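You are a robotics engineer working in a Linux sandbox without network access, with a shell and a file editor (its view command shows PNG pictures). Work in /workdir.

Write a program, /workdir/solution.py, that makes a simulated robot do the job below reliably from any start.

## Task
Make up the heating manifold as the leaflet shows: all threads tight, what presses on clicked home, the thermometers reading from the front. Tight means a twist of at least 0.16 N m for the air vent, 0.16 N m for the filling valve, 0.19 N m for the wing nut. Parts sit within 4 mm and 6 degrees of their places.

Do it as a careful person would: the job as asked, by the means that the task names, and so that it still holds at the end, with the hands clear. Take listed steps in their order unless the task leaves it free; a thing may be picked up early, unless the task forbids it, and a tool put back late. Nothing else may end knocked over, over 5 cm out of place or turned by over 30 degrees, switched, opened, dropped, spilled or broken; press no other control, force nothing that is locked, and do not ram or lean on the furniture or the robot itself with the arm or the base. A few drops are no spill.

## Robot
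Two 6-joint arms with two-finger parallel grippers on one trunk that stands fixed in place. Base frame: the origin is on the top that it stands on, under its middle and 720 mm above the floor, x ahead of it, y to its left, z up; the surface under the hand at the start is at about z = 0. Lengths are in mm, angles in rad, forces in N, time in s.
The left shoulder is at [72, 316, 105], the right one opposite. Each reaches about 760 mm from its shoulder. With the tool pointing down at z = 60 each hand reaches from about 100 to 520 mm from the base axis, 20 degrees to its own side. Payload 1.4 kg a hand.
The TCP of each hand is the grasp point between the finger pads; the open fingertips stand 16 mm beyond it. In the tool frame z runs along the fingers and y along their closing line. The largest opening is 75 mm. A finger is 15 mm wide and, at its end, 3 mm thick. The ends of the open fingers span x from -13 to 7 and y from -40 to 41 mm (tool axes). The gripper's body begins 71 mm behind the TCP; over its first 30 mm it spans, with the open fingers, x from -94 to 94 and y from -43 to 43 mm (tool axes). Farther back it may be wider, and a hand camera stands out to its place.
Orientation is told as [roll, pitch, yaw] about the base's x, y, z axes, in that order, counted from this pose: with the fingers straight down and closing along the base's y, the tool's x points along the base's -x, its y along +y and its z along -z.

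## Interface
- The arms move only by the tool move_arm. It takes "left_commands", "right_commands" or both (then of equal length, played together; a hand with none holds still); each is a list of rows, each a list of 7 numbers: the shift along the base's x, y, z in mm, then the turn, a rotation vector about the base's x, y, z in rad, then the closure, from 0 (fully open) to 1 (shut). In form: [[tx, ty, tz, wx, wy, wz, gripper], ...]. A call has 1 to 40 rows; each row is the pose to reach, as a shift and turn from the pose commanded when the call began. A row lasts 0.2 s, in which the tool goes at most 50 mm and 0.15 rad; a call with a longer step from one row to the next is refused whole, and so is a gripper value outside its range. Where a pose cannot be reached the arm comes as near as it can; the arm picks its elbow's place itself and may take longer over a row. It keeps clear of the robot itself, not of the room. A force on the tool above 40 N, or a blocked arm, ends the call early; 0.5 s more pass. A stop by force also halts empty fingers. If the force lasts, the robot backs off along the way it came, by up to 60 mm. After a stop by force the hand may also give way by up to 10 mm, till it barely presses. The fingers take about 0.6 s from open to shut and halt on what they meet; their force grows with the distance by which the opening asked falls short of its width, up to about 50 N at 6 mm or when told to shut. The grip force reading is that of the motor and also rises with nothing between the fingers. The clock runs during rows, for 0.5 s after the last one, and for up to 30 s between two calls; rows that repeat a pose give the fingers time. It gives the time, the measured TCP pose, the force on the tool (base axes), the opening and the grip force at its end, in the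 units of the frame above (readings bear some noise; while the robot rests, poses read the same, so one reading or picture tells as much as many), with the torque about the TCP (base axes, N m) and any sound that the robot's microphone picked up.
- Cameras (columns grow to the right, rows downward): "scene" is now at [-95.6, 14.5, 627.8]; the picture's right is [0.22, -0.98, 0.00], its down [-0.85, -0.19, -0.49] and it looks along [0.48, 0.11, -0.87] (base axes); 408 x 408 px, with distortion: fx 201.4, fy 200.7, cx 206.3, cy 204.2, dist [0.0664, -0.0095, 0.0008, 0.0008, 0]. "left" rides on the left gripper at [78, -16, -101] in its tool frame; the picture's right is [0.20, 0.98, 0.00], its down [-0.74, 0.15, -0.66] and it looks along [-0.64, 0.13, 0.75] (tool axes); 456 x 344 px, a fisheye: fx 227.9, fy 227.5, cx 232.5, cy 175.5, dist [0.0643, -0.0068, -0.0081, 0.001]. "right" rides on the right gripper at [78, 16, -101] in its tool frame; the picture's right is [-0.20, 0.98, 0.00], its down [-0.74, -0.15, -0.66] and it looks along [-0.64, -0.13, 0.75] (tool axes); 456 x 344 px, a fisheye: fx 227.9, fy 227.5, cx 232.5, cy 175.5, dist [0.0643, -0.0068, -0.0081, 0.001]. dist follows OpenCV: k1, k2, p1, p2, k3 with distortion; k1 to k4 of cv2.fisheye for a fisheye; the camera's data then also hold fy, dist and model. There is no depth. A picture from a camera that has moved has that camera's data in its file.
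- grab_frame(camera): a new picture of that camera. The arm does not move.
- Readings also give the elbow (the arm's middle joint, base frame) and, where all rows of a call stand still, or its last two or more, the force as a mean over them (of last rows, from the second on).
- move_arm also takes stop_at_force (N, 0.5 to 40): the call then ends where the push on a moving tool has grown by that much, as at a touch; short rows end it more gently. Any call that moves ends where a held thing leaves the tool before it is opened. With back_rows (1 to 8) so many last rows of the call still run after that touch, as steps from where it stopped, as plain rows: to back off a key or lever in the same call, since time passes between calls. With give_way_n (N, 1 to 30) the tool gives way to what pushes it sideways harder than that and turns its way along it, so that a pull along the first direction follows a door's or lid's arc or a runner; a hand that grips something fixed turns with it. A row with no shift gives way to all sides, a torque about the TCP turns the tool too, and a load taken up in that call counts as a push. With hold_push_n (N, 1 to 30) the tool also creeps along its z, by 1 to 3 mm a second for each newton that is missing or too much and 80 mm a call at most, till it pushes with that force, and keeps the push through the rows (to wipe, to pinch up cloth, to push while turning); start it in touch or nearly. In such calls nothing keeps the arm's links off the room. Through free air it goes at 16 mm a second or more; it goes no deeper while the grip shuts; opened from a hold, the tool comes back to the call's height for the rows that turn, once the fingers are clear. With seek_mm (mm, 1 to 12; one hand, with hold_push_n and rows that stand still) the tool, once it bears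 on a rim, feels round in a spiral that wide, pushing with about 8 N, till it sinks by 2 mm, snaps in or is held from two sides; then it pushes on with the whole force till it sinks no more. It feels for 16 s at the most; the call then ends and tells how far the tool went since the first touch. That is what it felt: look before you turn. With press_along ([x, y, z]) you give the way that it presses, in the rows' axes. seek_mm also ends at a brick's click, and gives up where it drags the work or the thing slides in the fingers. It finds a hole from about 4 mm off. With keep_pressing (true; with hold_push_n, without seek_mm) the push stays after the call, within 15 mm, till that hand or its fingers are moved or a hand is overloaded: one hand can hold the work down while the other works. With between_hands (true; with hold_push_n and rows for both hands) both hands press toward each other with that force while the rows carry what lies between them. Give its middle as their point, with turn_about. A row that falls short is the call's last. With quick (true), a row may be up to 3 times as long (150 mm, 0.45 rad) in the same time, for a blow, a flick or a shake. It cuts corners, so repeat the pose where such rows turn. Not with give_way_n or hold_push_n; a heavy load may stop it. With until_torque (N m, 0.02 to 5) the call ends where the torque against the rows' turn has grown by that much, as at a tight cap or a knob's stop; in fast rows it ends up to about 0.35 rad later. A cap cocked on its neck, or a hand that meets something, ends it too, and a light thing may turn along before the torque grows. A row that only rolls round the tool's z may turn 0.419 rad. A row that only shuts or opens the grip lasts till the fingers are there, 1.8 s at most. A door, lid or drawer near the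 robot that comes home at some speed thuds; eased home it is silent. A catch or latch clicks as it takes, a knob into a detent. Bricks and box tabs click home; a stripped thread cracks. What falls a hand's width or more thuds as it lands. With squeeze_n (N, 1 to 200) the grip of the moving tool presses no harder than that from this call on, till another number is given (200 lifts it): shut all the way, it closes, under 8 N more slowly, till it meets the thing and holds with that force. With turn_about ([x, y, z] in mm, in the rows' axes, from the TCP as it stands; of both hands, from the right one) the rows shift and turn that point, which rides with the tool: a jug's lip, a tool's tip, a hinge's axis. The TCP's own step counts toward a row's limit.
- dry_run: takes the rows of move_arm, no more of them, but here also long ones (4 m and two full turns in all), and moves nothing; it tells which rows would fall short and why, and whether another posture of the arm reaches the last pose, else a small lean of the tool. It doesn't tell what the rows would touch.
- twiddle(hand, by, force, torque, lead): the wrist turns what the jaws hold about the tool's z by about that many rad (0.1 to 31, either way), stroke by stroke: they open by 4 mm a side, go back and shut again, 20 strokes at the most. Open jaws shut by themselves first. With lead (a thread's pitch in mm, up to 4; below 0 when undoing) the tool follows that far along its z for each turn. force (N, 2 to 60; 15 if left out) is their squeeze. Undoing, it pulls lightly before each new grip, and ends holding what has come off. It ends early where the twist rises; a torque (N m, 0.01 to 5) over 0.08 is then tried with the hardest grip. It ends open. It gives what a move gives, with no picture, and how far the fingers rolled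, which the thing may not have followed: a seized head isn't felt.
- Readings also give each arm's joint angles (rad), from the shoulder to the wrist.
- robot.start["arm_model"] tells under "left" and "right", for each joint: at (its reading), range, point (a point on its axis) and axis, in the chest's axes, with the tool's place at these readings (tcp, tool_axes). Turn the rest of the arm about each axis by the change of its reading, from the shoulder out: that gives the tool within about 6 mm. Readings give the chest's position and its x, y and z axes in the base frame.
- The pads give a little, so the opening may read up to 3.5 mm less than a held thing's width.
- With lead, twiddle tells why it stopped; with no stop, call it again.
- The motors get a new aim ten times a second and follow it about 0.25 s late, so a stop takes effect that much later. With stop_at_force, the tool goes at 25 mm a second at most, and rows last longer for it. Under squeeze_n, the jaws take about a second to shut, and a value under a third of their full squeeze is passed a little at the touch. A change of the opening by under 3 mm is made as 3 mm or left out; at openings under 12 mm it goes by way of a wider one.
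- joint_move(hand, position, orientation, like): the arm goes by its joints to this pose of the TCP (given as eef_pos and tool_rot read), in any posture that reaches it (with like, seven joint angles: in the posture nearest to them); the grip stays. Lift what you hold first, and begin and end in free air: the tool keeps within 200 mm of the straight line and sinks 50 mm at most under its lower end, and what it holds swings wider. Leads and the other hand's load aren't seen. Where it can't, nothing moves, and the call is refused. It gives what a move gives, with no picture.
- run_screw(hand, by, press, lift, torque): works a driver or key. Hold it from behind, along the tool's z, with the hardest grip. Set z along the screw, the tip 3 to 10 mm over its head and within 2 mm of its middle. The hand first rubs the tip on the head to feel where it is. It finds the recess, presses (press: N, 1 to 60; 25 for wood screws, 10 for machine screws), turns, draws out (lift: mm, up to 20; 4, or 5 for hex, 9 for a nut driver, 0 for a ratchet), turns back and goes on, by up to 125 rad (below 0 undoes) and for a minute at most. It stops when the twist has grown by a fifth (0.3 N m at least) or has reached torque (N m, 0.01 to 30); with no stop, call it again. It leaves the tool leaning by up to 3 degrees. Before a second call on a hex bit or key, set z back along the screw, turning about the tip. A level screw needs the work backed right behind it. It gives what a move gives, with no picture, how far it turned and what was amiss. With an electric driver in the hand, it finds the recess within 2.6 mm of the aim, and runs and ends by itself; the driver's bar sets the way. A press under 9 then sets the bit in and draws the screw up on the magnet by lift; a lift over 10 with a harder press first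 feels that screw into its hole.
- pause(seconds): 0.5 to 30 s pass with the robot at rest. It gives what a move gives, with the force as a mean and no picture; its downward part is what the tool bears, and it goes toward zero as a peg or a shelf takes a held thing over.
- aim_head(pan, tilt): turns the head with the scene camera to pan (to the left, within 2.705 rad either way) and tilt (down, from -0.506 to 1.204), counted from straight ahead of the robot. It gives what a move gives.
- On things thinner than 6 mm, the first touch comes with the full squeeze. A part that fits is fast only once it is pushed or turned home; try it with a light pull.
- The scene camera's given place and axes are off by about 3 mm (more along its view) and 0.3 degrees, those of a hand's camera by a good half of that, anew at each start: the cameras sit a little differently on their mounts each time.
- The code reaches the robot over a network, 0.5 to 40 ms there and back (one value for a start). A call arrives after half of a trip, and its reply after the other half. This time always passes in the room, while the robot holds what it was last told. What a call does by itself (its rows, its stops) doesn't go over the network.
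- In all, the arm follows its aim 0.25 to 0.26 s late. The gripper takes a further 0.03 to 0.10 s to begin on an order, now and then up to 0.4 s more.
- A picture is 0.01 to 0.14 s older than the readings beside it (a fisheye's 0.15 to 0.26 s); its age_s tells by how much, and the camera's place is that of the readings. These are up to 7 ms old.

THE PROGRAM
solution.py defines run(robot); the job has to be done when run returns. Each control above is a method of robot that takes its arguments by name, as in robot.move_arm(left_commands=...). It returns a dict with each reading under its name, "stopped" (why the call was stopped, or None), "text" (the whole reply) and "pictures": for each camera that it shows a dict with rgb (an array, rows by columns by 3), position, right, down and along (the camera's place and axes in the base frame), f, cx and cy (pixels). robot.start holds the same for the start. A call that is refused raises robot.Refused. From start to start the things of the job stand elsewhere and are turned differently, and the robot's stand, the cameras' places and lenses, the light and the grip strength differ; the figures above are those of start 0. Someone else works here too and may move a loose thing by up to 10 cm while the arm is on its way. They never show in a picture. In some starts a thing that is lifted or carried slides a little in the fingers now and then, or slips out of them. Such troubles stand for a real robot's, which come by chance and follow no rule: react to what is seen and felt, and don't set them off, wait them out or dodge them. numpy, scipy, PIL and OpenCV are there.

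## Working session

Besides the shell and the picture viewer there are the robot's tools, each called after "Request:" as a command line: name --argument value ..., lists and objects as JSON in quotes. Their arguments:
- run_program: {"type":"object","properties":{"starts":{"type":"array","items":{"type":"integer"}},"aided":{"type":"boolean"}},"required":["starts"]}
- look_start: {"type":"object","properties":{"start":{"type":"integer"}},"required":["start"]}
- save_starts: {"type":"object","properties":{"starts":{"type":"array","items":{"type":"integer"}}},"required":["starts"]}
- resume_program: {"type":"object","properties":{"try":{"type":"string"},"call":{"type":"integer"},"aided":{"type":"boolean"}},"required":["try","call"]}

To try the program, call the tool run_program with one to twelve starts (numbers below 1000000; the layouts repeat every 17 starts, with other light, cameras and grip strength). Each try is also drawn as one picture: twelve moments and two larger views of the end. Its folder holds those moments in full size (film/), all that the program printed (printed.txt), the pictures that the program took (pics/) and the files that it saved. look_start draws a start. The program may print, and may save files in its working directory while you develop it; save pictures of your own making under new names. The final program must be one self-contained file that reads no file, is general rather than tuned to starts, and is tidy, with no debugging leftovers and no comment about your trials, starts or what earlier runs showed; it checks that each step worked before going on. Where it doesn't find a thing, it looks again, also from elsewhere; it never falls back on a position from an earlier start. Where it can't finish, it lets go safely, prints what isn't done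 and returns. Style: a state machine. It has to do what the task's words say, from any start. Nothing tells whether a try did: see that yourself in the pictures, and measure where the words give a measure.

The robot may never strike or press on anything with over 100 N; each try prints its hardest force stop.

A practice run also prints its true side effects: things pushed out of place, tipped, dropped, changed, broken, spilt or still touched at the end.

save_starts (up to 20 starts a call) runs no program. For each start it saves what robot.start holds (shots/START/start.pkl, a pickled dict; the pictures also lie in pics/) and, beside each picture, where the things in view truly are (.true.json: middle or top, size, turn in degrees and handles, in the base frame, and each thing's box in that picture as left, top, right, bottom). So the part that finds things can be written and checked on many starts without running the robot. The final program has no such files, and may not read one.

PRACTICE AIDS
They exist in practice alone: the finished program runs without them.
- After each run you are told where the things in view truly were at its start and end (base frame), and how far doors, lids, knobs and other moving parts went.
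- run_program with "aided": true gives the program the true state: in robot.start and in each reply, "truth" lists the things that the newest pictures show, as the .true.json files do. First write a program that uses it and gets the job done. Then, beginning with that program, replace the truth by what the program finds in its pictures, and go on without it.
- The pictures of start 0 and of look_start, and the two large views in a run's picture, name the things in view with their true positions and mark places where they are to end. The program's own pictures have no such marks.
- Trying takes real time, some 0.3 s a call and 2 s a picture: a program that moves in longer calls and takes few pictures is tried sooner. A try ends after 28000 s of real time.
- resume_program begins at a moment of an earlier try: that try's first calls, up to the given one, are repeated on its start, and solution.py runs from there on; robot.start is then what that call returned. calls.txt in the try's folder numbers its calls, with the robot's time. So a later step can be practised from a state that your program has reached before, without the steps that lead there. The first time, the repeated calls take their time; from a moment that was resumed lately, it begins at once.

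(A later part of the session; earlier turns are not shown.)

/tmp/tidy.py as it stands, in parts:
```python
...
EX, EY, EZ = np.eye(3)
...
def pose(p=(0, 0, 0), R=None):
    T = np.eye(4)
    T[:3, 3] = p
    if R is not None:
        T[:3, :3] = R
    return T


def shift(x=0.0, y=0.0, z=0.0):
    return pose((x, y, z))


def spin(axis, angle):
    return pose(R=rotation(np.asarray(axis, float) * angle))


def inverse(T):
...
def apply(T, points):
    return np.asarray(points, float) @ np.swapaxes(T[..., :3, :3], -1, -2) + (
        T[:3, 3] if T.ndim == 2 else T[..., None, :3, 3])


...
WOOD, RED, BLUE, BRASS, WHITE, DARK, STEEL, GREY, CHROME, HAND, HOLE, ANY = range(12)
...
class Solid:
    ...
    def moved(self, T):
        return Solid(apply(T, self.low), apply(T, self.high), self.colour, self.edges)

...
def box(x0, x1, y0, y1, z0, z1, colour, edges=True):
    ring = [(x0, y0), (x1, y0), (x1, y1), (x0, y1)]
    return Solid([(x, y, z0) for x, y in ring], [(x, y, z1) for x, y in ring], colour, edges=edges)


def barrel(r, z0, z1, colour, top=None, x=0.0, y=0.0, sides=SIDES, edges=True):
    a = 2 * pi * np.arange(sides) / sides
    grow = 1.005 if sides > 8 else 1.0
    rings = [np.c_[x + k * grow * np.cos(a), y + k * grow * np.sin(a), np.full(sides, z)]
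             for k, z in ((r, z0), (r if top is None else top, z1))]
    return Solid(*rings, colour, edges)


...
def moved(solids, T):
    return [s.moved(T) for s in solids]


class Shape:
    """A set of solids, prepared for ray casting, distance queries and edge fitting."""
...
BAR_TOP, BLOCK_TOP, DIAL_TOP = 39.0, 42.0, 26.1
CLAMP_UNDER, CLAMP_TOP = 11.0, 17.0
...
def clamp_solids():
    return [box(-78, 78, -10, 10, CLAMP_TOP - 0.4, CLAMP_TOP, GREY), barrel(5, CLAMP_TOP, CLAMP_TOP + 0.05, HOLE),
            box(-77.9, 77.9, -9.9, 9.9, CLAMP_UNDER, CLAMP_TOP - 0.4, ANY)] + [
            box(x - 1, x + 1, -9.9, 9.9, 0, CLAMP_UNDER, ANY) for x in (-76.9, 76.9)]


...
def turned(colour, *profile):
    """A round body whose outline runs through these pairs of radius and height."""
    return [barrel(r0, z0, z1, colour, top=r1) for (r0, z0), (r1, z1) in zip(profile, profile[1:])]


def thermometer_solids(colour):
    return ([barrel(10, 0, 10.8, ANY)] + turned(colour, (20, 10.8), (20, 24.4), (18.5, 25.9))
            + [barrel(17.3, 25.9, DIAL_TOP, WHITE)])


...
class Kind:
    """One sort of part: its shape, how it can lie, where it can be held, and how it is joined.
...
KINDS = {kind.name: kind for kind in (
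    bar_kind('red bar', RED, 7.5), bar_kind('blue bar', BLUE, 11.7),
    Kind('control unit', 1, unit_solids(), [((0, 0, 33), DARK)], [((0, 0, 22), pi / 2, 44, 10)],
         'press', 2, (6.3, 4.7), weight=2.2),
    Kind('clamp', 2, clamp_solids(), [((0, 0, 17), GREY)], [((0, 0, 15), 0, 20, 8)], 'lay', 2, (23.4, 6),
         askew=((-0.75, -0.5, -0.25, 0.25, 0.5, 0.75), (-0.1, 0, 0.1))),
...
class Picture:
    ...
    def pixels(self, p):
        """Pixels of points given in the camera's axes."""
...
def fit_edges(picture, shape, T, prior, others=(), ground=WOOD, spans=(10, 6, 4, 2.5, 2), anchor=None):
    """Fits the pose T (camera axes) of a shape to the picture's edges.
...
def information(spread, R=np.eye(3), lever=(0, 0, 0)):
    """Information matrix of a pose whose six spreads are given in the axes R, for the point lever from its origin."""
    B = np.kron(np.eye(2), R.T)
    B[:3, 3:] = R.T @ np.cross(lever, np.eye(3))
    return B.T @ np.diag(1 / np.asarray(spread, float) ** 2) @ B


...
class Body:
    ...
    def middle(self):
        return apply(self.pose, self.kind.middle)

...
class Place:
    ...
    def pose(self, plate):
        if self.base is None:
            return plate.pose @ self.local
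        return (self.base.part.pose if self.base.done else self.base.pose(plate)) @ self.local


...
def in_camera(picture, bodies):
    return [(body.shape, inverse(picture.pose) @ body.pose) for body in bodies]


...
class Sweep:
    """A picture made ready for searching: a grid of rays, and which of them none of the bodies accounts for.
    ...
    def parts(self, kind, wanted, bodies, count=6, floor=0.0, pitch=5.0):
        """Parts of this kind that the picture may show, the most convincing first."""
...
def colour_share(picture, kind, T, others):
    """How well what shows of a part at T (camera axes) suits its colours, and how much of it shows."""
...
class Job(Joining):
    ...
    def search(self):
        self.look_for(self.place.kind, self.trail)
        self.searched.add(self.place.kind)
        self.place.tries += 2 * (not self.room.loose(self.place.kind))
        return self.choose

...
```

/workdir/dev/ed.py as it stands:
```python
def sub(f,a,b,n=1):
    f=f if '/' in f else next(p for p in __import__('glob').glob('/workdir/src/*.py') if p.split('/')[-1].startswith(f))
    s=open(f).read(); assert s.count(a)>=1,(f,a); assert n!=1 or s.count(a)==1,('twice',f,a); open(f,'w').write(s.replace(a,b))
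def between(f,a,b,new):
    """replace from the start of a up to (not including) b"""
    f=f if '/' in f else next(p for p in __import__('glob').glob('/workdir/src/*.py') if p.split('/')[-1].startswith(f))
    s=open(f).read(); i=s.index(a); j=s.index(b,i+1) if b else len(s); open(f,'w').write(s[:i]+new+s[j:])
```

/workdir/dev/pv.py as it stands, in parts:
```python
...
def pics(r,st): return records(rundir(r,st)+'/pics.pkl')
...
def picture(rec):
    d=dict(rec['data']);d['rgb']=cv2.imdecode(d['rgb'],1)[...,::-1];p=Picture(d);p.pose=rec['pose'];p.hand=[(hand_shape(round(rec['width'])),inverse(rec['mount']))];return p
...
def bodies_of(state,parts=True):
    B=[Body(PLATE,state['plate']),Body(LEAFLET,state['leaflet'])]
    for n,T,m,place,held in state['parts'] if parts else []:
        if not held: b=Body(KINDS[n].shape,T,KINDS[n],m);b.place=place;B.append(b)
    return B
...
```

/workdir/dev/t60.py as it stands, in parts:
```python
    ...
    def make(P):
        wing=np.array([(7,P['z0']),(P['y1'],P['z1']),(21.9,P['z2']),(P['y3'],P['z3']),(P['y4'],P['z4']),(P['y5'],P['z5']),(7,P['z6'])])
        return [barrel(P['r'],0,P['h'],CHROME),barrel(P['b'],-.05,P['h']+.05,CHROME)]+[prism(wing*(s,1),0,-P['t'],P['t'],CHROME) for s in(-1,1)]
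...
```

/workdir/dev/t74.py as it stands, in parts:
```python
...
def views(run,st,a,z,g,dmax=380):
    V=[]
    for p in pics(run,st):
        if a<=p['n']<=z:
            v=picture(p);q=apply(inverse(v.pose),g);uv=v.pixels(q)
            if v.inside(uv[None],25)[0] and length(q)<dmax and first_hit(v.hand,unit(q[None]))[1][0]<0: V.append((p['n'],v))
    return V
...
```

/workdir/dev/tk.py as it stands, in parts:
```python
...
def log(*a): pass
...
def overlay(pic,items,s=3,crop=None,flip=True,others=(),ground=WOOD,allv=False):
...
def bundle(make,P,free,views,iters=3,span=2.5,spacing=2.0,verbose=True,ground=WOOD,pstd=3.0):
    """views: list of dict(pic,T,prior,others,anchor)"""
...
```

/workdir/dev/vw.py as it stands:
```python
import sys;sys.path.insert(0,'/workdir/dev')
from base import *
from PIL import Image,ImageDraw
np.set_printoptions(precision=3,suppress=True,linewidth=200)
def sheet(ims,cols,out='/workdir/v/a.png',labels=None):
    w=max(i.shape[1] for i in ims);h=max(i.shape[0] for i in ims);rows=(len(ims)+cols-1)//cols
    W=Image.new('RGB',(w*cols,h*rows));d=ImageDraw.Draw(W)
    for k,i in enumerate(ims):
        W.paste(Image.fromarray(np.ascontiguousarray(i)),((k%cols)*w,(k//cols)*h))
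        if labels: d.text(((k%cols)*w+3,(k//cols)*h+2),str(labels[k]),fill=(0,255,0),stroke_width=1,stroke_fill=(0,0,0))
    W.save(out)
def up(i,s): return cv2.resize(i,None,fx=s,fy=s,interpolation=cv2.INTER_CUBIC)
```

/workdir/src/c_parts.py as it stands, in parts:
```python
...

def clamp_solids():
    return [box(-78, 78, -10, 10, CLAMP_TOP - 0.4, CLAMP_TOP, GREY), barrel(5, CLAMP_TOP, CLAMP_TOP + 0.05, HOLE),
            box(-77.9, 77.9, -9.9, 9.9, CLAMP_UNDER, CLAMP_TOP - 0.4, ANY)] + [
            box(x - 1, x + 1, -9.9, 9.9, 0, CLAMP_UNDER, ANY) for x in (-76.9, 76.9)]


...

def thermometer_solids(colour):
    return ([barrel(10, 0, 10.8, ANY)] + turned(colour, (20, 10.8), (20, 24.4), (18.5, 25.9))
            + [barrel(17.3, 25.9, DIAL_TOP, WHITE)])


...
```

```bash
cd /workdir; python3 - <<'E'
import glob,re,collections,numpy as np
Q=collections.defaultdict(list);W=collections.defaultdict(list)
for f in glob.glob('runs/020_start*/log.txt'):
    L=open(f).read().split('\n')
    for i,l in enumerate(L):
        m=re.search(r'grip (.*) above .* width (\S+) of (\S+) loose False',l)
        if m:
            W[m[1]].append(float(m[2])-float(m[3]))
            r=[x for x in L[max(0,i-12):i] if 'remeasure '+m[1] in x]
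            if len(r)>=2: Q[m[1]].append(float(re.search(r' q (\S+)',r[-2])[1]))
for k in Q: print(k,len(Q[k]),np.percentile(Q[k],[0,5,15,50,90]).round(2),'width',np.percentile(W[k],[5,50,95]).round(1))
E
grep -h LOST runs/0{17,18,19,20}_start*/log.txt | awk '{print $4,$5}' | sort | uniq -c; cat dev/tk.py | head -40
```

```text
red thermometer 23 [0.42 0.77 0.83 0.9  0.95] width [-1.5 -1.2 -0.2]
flow meter 82 [0.76 0.81 0.88 0.94 0.98] width [-1.8 -1.3 -1. ]
control unit 19 [0.53 0.61 0.86 0.94 0.96] width [-0.7 -0.5 -0.5]
red bar 17 [0.32 0.38 0.5  0.59 0.64] width [-0.2 -0.1  0. ]
blue bar 13 [0.34 0.41 0.48 0.6  0.67] width [-0.4 -0.1  0.1]
clamp 33 [0.46 0.65 0.79 0.91 0.96] width [-1.  -0.8 -0.8]
wing nut 79 [0.33 0.48 0.57 0.72 0.96] width [-7.  -1.6 -0.4]
actuator 96 [0.23 0.39 0.73 0.93 0.97] width [-1.7 -1.4 -1.1]
blue thermometer 16 [0.16 0.17 0.18 0.83 0.9 ] width [-2.2 -1.4 -1. ]
filling valve 32 [0.47 0.57 0.62 0.7  0.82] width [-1.8 -1.2 -0.8]
air vent 46 [0.41 0.47 0.52 0.7  0.79] width [-1.6 -1.3 -1. ]
      1 actuator [238
      1 actuator [242
      1 actuator [276
      1 actuator [316
      1 actuator [328
      1 actuator [338
      1 actuator [354
      1 actuator [410
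      1 actuator [486
      2 air vent
      1 blue thermometer
      1 clamp [494
      1 clamp [506
      1 clamp [521
      1 clamp [522
      1 control unit
      1 filling valve
      1 flow meter
     11 wing nut
import sys,glob,pickle,time,json,os
sys.path.insert(0,'/workdir/dev')
from vw import sheet,up
import numpy as np
np.set_printoptions(precision=3,suppress=True,linewidth=220)
def log(*a): pass
for _f in sorted(glob.glob('/workdir/src/*.py')): exec(compile(open(_f).read(),_f,'exec'))
def overlay(pic,items,s=3,crop=None,flip=True,others=(),ground=WOOD,allv=False):
    im=up(pic.rgb.astype(np.uint8),s).copy();UV=[]
    for sh,T in items:
        oth=[x for x in items if x[0] is not sh or x[1] is not T]+list(others)
        if allv:
            point,along,fa,fb,solid=sh.edges();sg=point-inverse(T)[:3,3];idx=np.nonzero((fa*sg).sum(1)*(fb*sg).sum(1)<0)[0]
            p=apply(T,point[idx]);d,_=first_hit([(sh,T)]+oth,unit(p));idx=idx[d>np.linalg.norm(p,axis=1)-1.5]
        else: idx=outline(pic,sh,T,oth,ground)[0]
        uv=pic.pixels(apply(T,sh.edges()[0][idx]));UV.append(uv)
        for u,v in (uv+0.5)*s-0.5: cv2.circle(im,(int(round(u)),int(round(v))),1 if s>2 else 0,(0,255,0),-1)
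    if crop is not None:
        if np.isscalar(crop):
            c=pic.pixels(apply(items[0][1],items[0][0].corners.mean(0)));crop=(c[0]-crop,c[1]-crop,c[0]+crop,c[1]+crop)
        x0,y0,x1,y1=[int(v) for v in crop];P=400
        im=cv2.copyMakeBorder(im,P*s,P*s,P*s,P*s,cv2.BORDER_CONSTANT)[(y0+P)*s:(y1+P)*s,(x0+P)*s:(x1+P)*s].copy()
    return im[::-1,::-1] if flip and pic.fisheye else im
def bundle(make,P,free,views,iters=3,span=2.5,spacing=2.0,verbose=True,ground=WOOD,pstd=3.0):
    """views: list of dict(pic,T,prior,others,anchor)"""
    P=dict(P);P0=dict(P)
    for it in range(iters):
        cache={}
        def get(arg):
            if arg not in cache:
                mk=(lambda Q:make(Q)) if arg is None else (lambda Q:make(Q,*arg))
                sh=Shape(mk(P),spacing);E=sh.edges();D=[]
                for k in free:
                    Q=dict(P);Q[k]+=1e-5;e=Shape(mk(Q),spacing).edges()[0]
                    if len(e)!=len(E[0]): Q[k]-=2e-5;e=Shape(mk(Q),spacing).edges()[0];D.append((E[0]-e)/1e-5 if len(e)==len(E[0]) else 0*E[0])
                    else: D.append((e-E[0])/1e-5)
                cache[arg]=sh,E,np.array(D)
            return cache[arg]
        n=len(free);H=np.eye(n)/pstd**2;g=np.array([P0[k]-P[k] for k in free])/pstd**2;res=[]
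        for v in views:
```

```bash
cd /workdir; cat > dev/e120.py <<'E'
from ed import *
sub('c_', '''def clamp_solids():
    return [box(-78, 78, -10, 10, CLAMP_TOP - 0.4, CLAMP_TOP, GREY), barrel(5, CLAMP_TOP, CLAMP_TOP + 0.05, HOLE),
            box(-77.9, 77.9, -9.9, 9.9, CLAMP_UNDER, CLAMP_TOP - 0.4, ANY)] + [
            box(x - 1, x + 1, -9.9, 9.9, 0, CLAMP_UNDER, ANY) for x in (-76.9, 76.9)]
''','''def clamp_solids(face=CLAMP_TOP, legs=ANY):
    """Of its plate only the face at this height shows clearly."""
    rim = np.clip(face + np.array([-0.4, 0.4]), CLAMP_UNDER, CLAMP_TOP)
    return [box(-78, 78, -10, 10, *rim, GREY), barrel(5, rim[0] - 0.05, rim[1] + 0.05, HOLE),
            box(-77.9, 77.9, -9.9, 9.9, CLAMP_UNDER + 0.1, CLAMP_TOP - 0.1, ANY)] + [
            box(x - 1, x + 1, -9.9, 9.9, 0, CLAMP_UNDER, legs) for x in (-76.9, 76.9)]
''')
sub('c_', '''def thermometer_solids(colour):
    return ([barrel(10, 0, 10.8, ANY)] + turned(colour, (20, 10.8), (20, 24.4), (18.5, 25.9))
            + [barrel(17.3, 25.9, DIAL_TOP, WHITE)])
''','''def thermometer_solids(colour, socket=ANY):
    return ([barrel(10.5, 0, 10.8, socket)] + turned(colour, (20, 10.8), (20, 24.4), (18.5, 25.9))
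            + [barrel(17.3, 25.9, DIAL_TOP, WHITE), barrel(5.3, -0.05, 0, ANY if socket == ANY else HOLE)])
''')
E
PYTHONPATH=dev python3 dev/e120.py; cat > dev/t104.py <<'E'
from pv import *
def form(name,solids,turn,keys,holds,turns):
    T=turn@shift(*-KINDS[name].middle);T=shift(z=-apply(T,Shape(solids).corners)[:,2].min())@T
    return Kind('x',1,moved(solids,T),keys,holds,'lay',turns,(1,1))
def test(st,ns,K,proper,half):
    P={p['n']:p for p in pics(20,st)};ims=[]
    for n in ns:
        n=min(P,key=lambda k:abs(k-n));rec=P[n];pic=picture(rec)
        B=[b for b in bodies_of(rec['state']) if b.kind is not proper or b.place];others=pic.hand+in_camera(pic,B);row=[]
        for k in (K,proper):
            t=time.time();F=Sweep(pic,B).parts(k,lambda p:np.linalg.norm(p-pic.pose[:3,3],axis=1)<300,B,3)
            print(n,k.name,[(f.middle.round(1),round(f.merit,2),'q',round(f.fit.support*colour_share(pic,k,f.fit.pose,others)[0],2),'n',round(f.fit.count)) for f in F[:2]],round(time.time()-t,1))
            if k is K:
                if not F: break
                it=[(k.shape,inverse(pic.pose)@F[0].pose)]
                c=pic.pixels(apply(it[0][1],k.middle));crop=(c[0]-half,c[1]-half,c[0]+half,c[1]+half)
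                ims.append(cv2.resize(np.vstack([overlay(pic,[],3,crop),overlay(pic,it,3,crop)]),(300,600),interpolation=cv2.INTER_AREA))
    return np.hstack(ims+[np.zeros((600,300,3),np.uint8)]*(5-len(ims)))
a=test(57,(2060,2237,2442,2639,2173),form('blue thermometer',thermometer_solids(BLUE,STEEL),spin(EY,pi),[((x,0,15),BLUE) for x in (-15.5,15.5)],[((0,0,10),None,40,6)],24),KINDS['blue thermometer'],42)
b=test(53,(512,516,518,526,555),form('clamp',clamp_solids(CLAMP_UNDER,GREY),spin(EY,pi),[((0,0,6),GREY)],[((62,0,5),0,20,4)],2),KINDS['clamp'],150)
cv2.imwrite('../v/a.png',np.vstack([a,b])[...,::-1])
E
cd dev; python3 t104.py
```

```text
2060 x [(array([367.3, 194.2,  12.6]), np.float64(0.22), 'q', np.float64(0.43), 'n', 70), (array([367.3, 194.2,  12.7]), np.float64(0.22), 'q', np.float64(0.43), 'n', 68)] 0.1
2060 blue thermometer [] 0.0
2237 x [(array([129.3, -49. ,  13.7]), np.float64(0.22), 'q', np.float64(0.47), 'n', 75)] 0.1
2237 blue thermometer [] 0.0
2442 x [(array([179.1,  29.2,  13.5]), np.float64(0.21), 'q', np.float64(0.46), 'n', 71)] 0.1
2442 blue thermometer [] 0.1
2639 x [(array([352.2, 349.4,  12.4]), np.float64(0.25), 'q', np.float64(0.5), 'n', 76), (array([352.2, 349.4,  12.5]), np.float64(0.22), 'q', np.float64(0.49), 'n', 75)] 0.1
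2639 blue thermometer [] 0.0
2173 x [(array([367.2, 193.6,  12.5]), np.float64(0.17), 'q', np.float64(0.36), 'n', 63), (array([367.2, 193.7,  12.6]), np.float64(0.16), 'q', np.float64(0.35), 'n', 62)] 0.1
2173 blue thermometer [] 0.0
512 x [(array([ 503.9, -443.6,    7.1]), np.float64(0.85), 'q', np.float64(0.92), 'n', 72), (array([ 503.9, -443.6,    7. ]), np.float64(0.83), 'q', np.float64(0.9), 'n', 71)] 0.2
512 clamp [(array([ 504.4, -438.2,    6.9]), np.float64(0.43), 'q', np.float64(0.65), 'n', 52), (array([ 489.1, -436.6,    8.8]), np.float64(0.35), 'q', np.float64(0.55), 'n', 50)] 0.2
516 x [(array([ 499.9, -440.4,   10.3]), np.float64(0.72), 'q', np.float64(0.85), 'n', 85), (array([ 497.2, -440.2,   10.5]), np.float64(0.49), 'q', np.float64(0.7), 'n', 73)] 0.2
516 clamp [(array([ 490.4, -439. ,    3.2]), np.float64(0.55), 'q', np.float64(0.75), 'n', 68), (array([ 491. , -439.1,    3. ]), np.float64(0.54), 'q', np.float64(0.74), 'n', 68)] 0.2
518 x [(array([ 504.8, -440.3,    7.2]), np.float64(0.62), 'q', np.float64(0.78), 'n', 76), (array([ 511.3, -441.1,    5.9]), np.float64(0.45), 'q', np.float64(0.65), 'n', 61)] 0.2
518 clamp [(array([ 474.8, -434.6,    8.5]), np.float64(0.28), 'q', np.float64(0.5), 'n', 46), (array([ 499.6, -435.4,    8.8]), np.float64(0.23), 'q', np.float64(0.46), 'n', 47)] 0.2
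526 x [(array([ 504.3, -445.5,    7.8]), np.float64(0.84), 'q', np.float64(0.93), 'n', 73), (array([ 504.3, -445.5,    7.8]), np.float64(0.78), 'q', np.float64(0.9), 'n', 73)] 0.2
526 clamp [(array([ 492.4, -441.2,    8.6]), np.float64(0.46), 'q', np.float64(0.67), 'n', 53), (array([ 482.7, -440.7,    8.2]), np.float64(0.42), 'q', np.float64(0.66), 'n', 51)] 0.3
555 x [(array([ 501.5, -443.9,   10.2]), np.float64(0.57), 'q', np.float64(0.74), 'n', 114), (array([ 508.3, -444.2,   10.8]), np.float64(0.49), 'q', np.float64(0.66), 'n', 102)] 0.2
555 clamp [(array([ 507.9, -443.5,    3.5]), np.float64(0.59), 'q', np.float64(0.77), 'n', 97), (array([ 507.9, -443.5,    3.5]), np.float64(0.58), 'q', np.float64(0.75), 'n', 97)] 0.2
```

View /workdir/v/a.png

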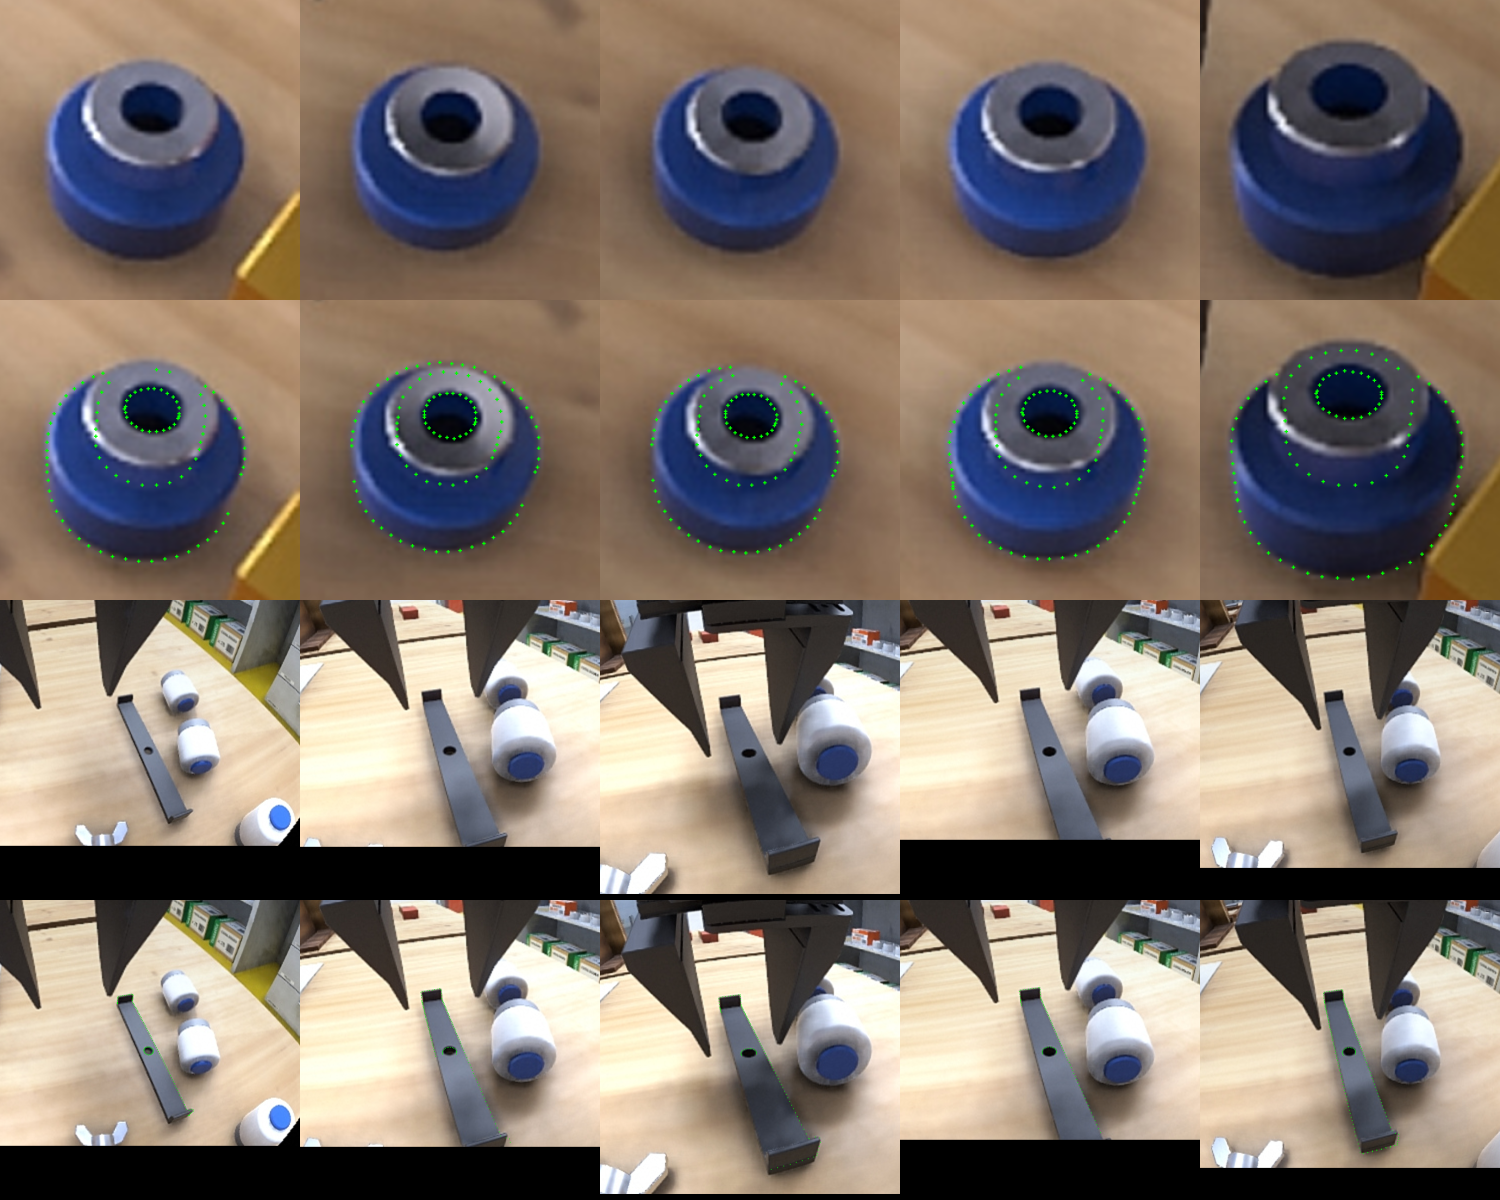

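```bash
cd /workdir; sed -n 40,75p dev/tk.py; cat > dev/t105.py <<'E'
from pv import *
def go(st,ns,make,P0,free,at,name):
    P={p['n']:p for p in pics(20,st)};views=[]
    for n in ns:
        rec=P[min(P,key=lambda k:abs(k-n))];pic=picture(rec);proper=KINDS[name]
        B=[b for b in bodies_of(rec['state']) if b.kind is not proper or b.place];others=pic.hand+in_camera(pic,B)
        K=Kind('x',1,make(P0),*at,(1,1));F=Sweep(pic,B).parts(K,lambda p:np.linalg.norm(p-pic.pose[:3,3],axis=1)<300,B,3)
        print(n,[(f.middle.round(1),round(f.merit,2),'q',round(f.fit.support*colour_share(pic,K,f.fit.pose,others)[0],2),'n',round(f.fit.count)) for f in F[:2]])
        T=F[0].fit.pose;views.append(dict(pic=pic,T=T,anchor=T,others=others,prior=information([10,10,2,0.03,0.03,0.2],pic.pose[:3,:3].T)))
    print(bundle(make,P0,free,views,iters=4,span=3))
def th(P): return moved([barrel(P['R'],0,P['t'],STEEL),barrel(P['r'],P['t'],10.8,BLUE),barrel(P['h'],-0.05,0,HOLE)]+turned(BLUE,(20,10.8),(20,24.4),(18.5,25.9)),shift(z=25.9)@spin(EY,pi))
go(57,(2060,2237,2442,2639,2173),th,dict(R=12.8,t=1.5,r=12,h=5.6),['R','t','r','h'],([((x,0,15),BLUE) for x in (-15.5,15.5)],[((0,0,10),None,40,6)],'lay',24),'blue thermometer')
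def cl(P): return [box(-P['L'],P['L'],-P['w'],P['w'],0,P['t'],GREY),barrel(P['h'],P['t'],P['t']+.05,HOLE)]+[box(s*P['L'],s*(P['L']-P['d']),-P['w'],P['w'],P['t'],P['H'],GREY) for s in (-1,1)]
go(53,(512,516,518,526,555,557),cl,dict(L=78,w=10,t=6,h=5,d=2,H=17),['L','t','h','d','H'],([((0,0,6),GREY)],[((62,0,5),0,20,4)],'lay',2),'clamp')
E
cd dev; python3 t105.py
```

```text
        for v in views:
            sh,E,D=get(v.get('arg'));pic=v['pic'];sp=span if it==iters-1 or span<3 else span
            f=fit_edges(pic,sh,v['T'],v['prior'],v.get('others',()),v.get('ground',ground),spans=(sp,sp),anchor=v.get('anchor'));v['T']=T=f.pose;v['fit']=f
            if f.count<6: continue
            idx,normal,found,q,inner,outer=f.edges
            p=apply(T,E[0][idx]);uv=pic.pixels(p);miss=((found-uv)*normal).sum(1)
            rate=np.stack([((pic.pixels(p+0.1*e)-uv)*normal).sum(1)/0.1 for e in np.eye(3)],1)
            J=np.c_[rate,np.cross(p-T[:3,3],rate)];K=np.einsum('knj,nj->nk',D[:,idx],rate@T[:3,:3])
            w=q/(1+(miss/(0.4*sp))**2)**2/0.25
            A=np.linalg.inv(J.T@(J*w[:,None])+v['prior']);B=K.T@(J*w[:,None]);gj=J.T@(w*miss)-v['prior']@difference(T,v.get('anchor',T))
            H+=K.T@(K*w[:,None])-B@A@B.T;g+=K.T@(w*miss)-B@A@gj;res.append(np.c_[miss,q,inner,outer])
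        C=np.linalg.inv(H);d=C@g
        for k,x in zip(free,d): P[k]+=x
    res=np.vstack(res)
    if verbose:
        print(', '.join(f'{k}={P[k]:.2f}({s:.2f})' for k,s in zip(free,np.sqrt(np.diag(C)))))
        for a,b in sorted({(int(a),int(b)) for a,b in res[:,2:]}):
            m=res[(res[:,2]==a)&(res[:,3]==b)&(res[:,1]>0.1),0]
            if len(m)>30: print('  %d/%d n=%d med %.2f mad %.2f;'%(a,b,len(m),np.median(m),1.48*np.median(np.abs(m-np.median(m)))),end='')
        print()
    return P
COL={WOOD:(205,172,140),RED:(190,35,30),BLUE:(40,80,200),BRASS:(200,160,60),WHITE:(235,235,235),DARK:(45,45,48),STEEL:(185,185,188),GREY:(120,120,122),HAND:(35,35,35),HOLE:(120,120,120),ANY:(170,120,170)}
def render(p,bodies):
    rays=p.rays(np.stack(np.meshgrid(*[np.arange(n) for n in p.size]),-1).reshape(-1,2));col=np.concatenate([first_hit(bodies,r)[1] for r in np.array_split(rays,40)]);col[col<0]=WOOD
    return np.array([COL[k] for k in range(ANY+1)],np.uint8)[col].reshape(p.rgb.shape)[::-1,::-1]
2060 [(array([367.2, 194.2,  13.1]), np.float64(0.54), 'q', np.float64(0.78), 'n', 97), (array([367.2, 194.2,  13.1]), np.float64(0.51), 'q', np.float64(0.76), 'n', 99)]
2237 [(array([129.4, -49. ,  13.2]), np.float64(0.58), 'q', np.float64(0.82), 'n', 96)]
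2442 [(array([179.1,  29.2,  13.2]), np.float64(0.52), 'q', np.float64(0.74), 'n', 91), (array([179.1,  29.2,  13.4]), np.float64(0.48), 'q', np.float64(0.71), 'n', 89)]
2639 [(array([352.2, 349.4,  12.5]), np.float64(0.5), 'q', np.float64(0.74), 'n', 96), (array([352.2, 349.4,  12.5]), np.float64(0.48), 'q', np.float64(0.73), 'n', 95)]
2173 [(array([367.2, 193.6,  12.9]), np.float64(0.4), 'q', np.float64(0.66), 'n', 79), (array([367.2, 193.6,  12.9]), np.float64(0.38), 'q', np.float64(0.63), 'n', 84)]Traceback (most recent call last):
  File "/workdir/dev/t105.py", line 12, in <module>
    go(57,(2060,2237,2442,2639,2173),th,dict(R=12.8,t=1.5,r=12,h=5.6),['R','t','r','h'],([((x,0,15),BLUE) for x in (-15.5,15.5)],[((0,0,10),None,40,6)],'lay',24),'blue thermometer')
    ~~^^^^^^^^^^^^^^^^^^^^^^^^^^^^^^^^^^^^^^^^^^^^^^^^^^^^^^^^^^^^^^^^^^^^^^^^^^^^^^^^^^^^^^^^^^^^^^^^^^^^^^^^^^^^^^^^^^^^^^^^^^^^^^^^^^^^^^^^^^^^^^^^^^^^^^^^^^^^^^^^^^^^^^^^^^^^^^^
  File "/workdir/dev/t105.py", line 10, in go
    print(bundle(make,P0,free,views,iters=4,span=3))
          ~~~~~~^^^^^^^^^^^^^^^^^^^^^^^^^^^^^^^^^^^
  File "/workdir/dev/tk.py", line 44, in bundle
    idx,normal,found,q,inner,outer=f.edges
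                                   ^^^^^^^
AttributeError: 'Fit' object has no attribute 'edges'
```

```bash
cd /workdir; python3 - <<'E'
s=open('dev/t105.py').read()
s=s.replace("    print(bundle(make,P0,free,views,iters=4,span=3))","""    def Q(P,show=False):
        sh=Shape(make(P),2.5);F=[fit_edges(v['pic'],sh,v['T'],v['prior'],v['others'],spans=(4,2.5,2),anchor=v['anchor']) for v in views]
        if show: print({k:round(x,2) for k,x in P.items()},[(round(f.support,2),round(f.count),round((v['pic'].pose@f.pose)[2,3],1)) for f,v in zip(F,views)])
        return sum(f.support for f in F)
    Q(P0,True)
    for step in (1,0.5,0.25):
        for k in free: P0=max([dict(P0,**{k:P0[k]+d*step}) for d in (0,-1,1,-2,2) if P0[k]+d*step>0.2],key=Q)
    Q(P0,True)""")
open('dev/t105.py','w').write(s)
E
cd dev; python3 t105.py
```

```text
2060 [(array([367.2, 194.2,  13.1]), np.float64(0.54), 'q', np.float64(0.78), 'n', 97), (array([367.2, 194.2,  13.1]), np.float64(0.51), 'q', np.float64(0.76), 'n', 99)]
2237 [(array([129.4, -49. ,  13.2]), np.float64(0.58), 'q', np.float64(0.82), 'n', 96)]
2442 [(array([179.1,  29.2,  13.2]), np.float64(0.52), 'q', np.float64(0.74), 'n', 91), (array([179.1,  29.2,  13.4]), np.float64(0.48), 'q', np.float64(0.71), 'n', 89)]
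2639 [(array([352.2, 349.4,  12.5]), np.float64(0.5), 'q', np.float64(0.74), 'n', 96), (array([352.2, 349.4,  12.5]), np.float64(0.48), 'q', np.float64(0.73), 'n', 95)]
2173 [(array([367.2, 193.6,  12.9]), np.float64(0.4), 'q', np.float64(0.66), 'n', 79), (array([367.2, 193.6,  12.9]), np.float64(0.38), 'q', np.float64(0.63), 'n', 84)]
{'R': 12.8, 't': 1.5, 'r': 12, 'h': 5.6} [(np.float64(0.89), 93, np.float64(0.2)), (np.float64(0.87), 90, np.float64(0.4)), (np.float64(0.89), 91, np.float64(0.4)), (np.float64(0.87), 91, np.float64(-0.4)), (np.float64(0.79), 78, np.float64(-0.0))]
{'R': 13.3, 't': 1.0, 'r': 14.5, 'h': 6.6} [(np.float64(0.96), 99, np.float64(-1.0)), (np.float64(0.96), 95, np.float64(-0.7)), (np.float64(1.0), 100, np.float64(-1.1)), (np.float64(1.0), 102, np.float64(-1.1)), (np.float64(0.99), 97, np.float64(-0.2))]
512 [(array([ 507.4, -443.2,    8.2]), np.float64(0.46), 'q', np.float64(0.65), 'n', 87), (array([ 507.4, -443.2,    8.2]), np.float64(0.45), 'q', np.float64(0.64), 'n', 87)]
516 [(array([ 503.8, -441.2,    8. ]), np.float64(0.8), 'q', np.float64(0.88), 'n', 126), (array([ 511.7, -441.4,    8.5]), np.float64(0.45), 'q', np.float64(0.64), 'n', 97)]
518 [(array([ 504.9, -440.3,    7.2]), np.float64(0.51), 'q', np.float64(0.7), 'n', 116), (array([ 504.9, -440.3,    7.2]), np.float64(0.49), 'q', np.float64(0.69), 'n', 116)]
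526 [(array([ 504.2, -445.4,    8. ]), np.float64(0.83), 'q', np.float64(0.93), 'n', 123), (array([ 504.2, -445.4,    8. ]), np.float64(0.8), 'q', np.float64(0.92), 'n', 123)]
555 [(array([ 502.1, -444.4,    8.7]), np.float64(0.47), 'q', np.float64(0.67), 'n', 104), (array([ 511.6, -444.9,    8.8]), np.float64(0.45), 'q', np.float64(0.65), 'n', 93)]
557 [(array([ 511.5, -445.8,    5.1]), np.float64(0.53), 'q', np.float64(0.72), 'n', 102), (array([ 512.5, -445.9,    5.1]), np.float64(0.5), 'q', np.float64(0.69), 'n', 101)]
{'L': 78, 'w': 10, 't': 6, 'h': 5, 'd': 2, 'H': 17} [(np.float64(0.82), 100, np.float64(-2.2)), (np.float64(0.96), 126, np.float64(-0.4)), (np.float64(0.79), 117, np.float64(-1.3)), (np.float64(0.97), 123, np.float64(-0.5)), (np.float64(0.86), 118, np.float64(-0.1)), (np.float64(0.74), 102, np.float64(-3.3))]
{'L': 75.75, 'w': 10, 't': 6.75, 'h': 4.5, 'd': 2.5, 'H': 16.5} [(np.float64(0.86), 107, np.float64(-2.1)), (np.float64(0.97), 129, np.float64(-0.4)), (np.float64(0.78), 118, np.float64(-1.7)), (np.float64(0.99), 127, np.float64(-0.9)), (np.float64(0.89), 125, np.float64(-0.0)), (np.float64(0.77), 110, np.float64(-3.2))]
```

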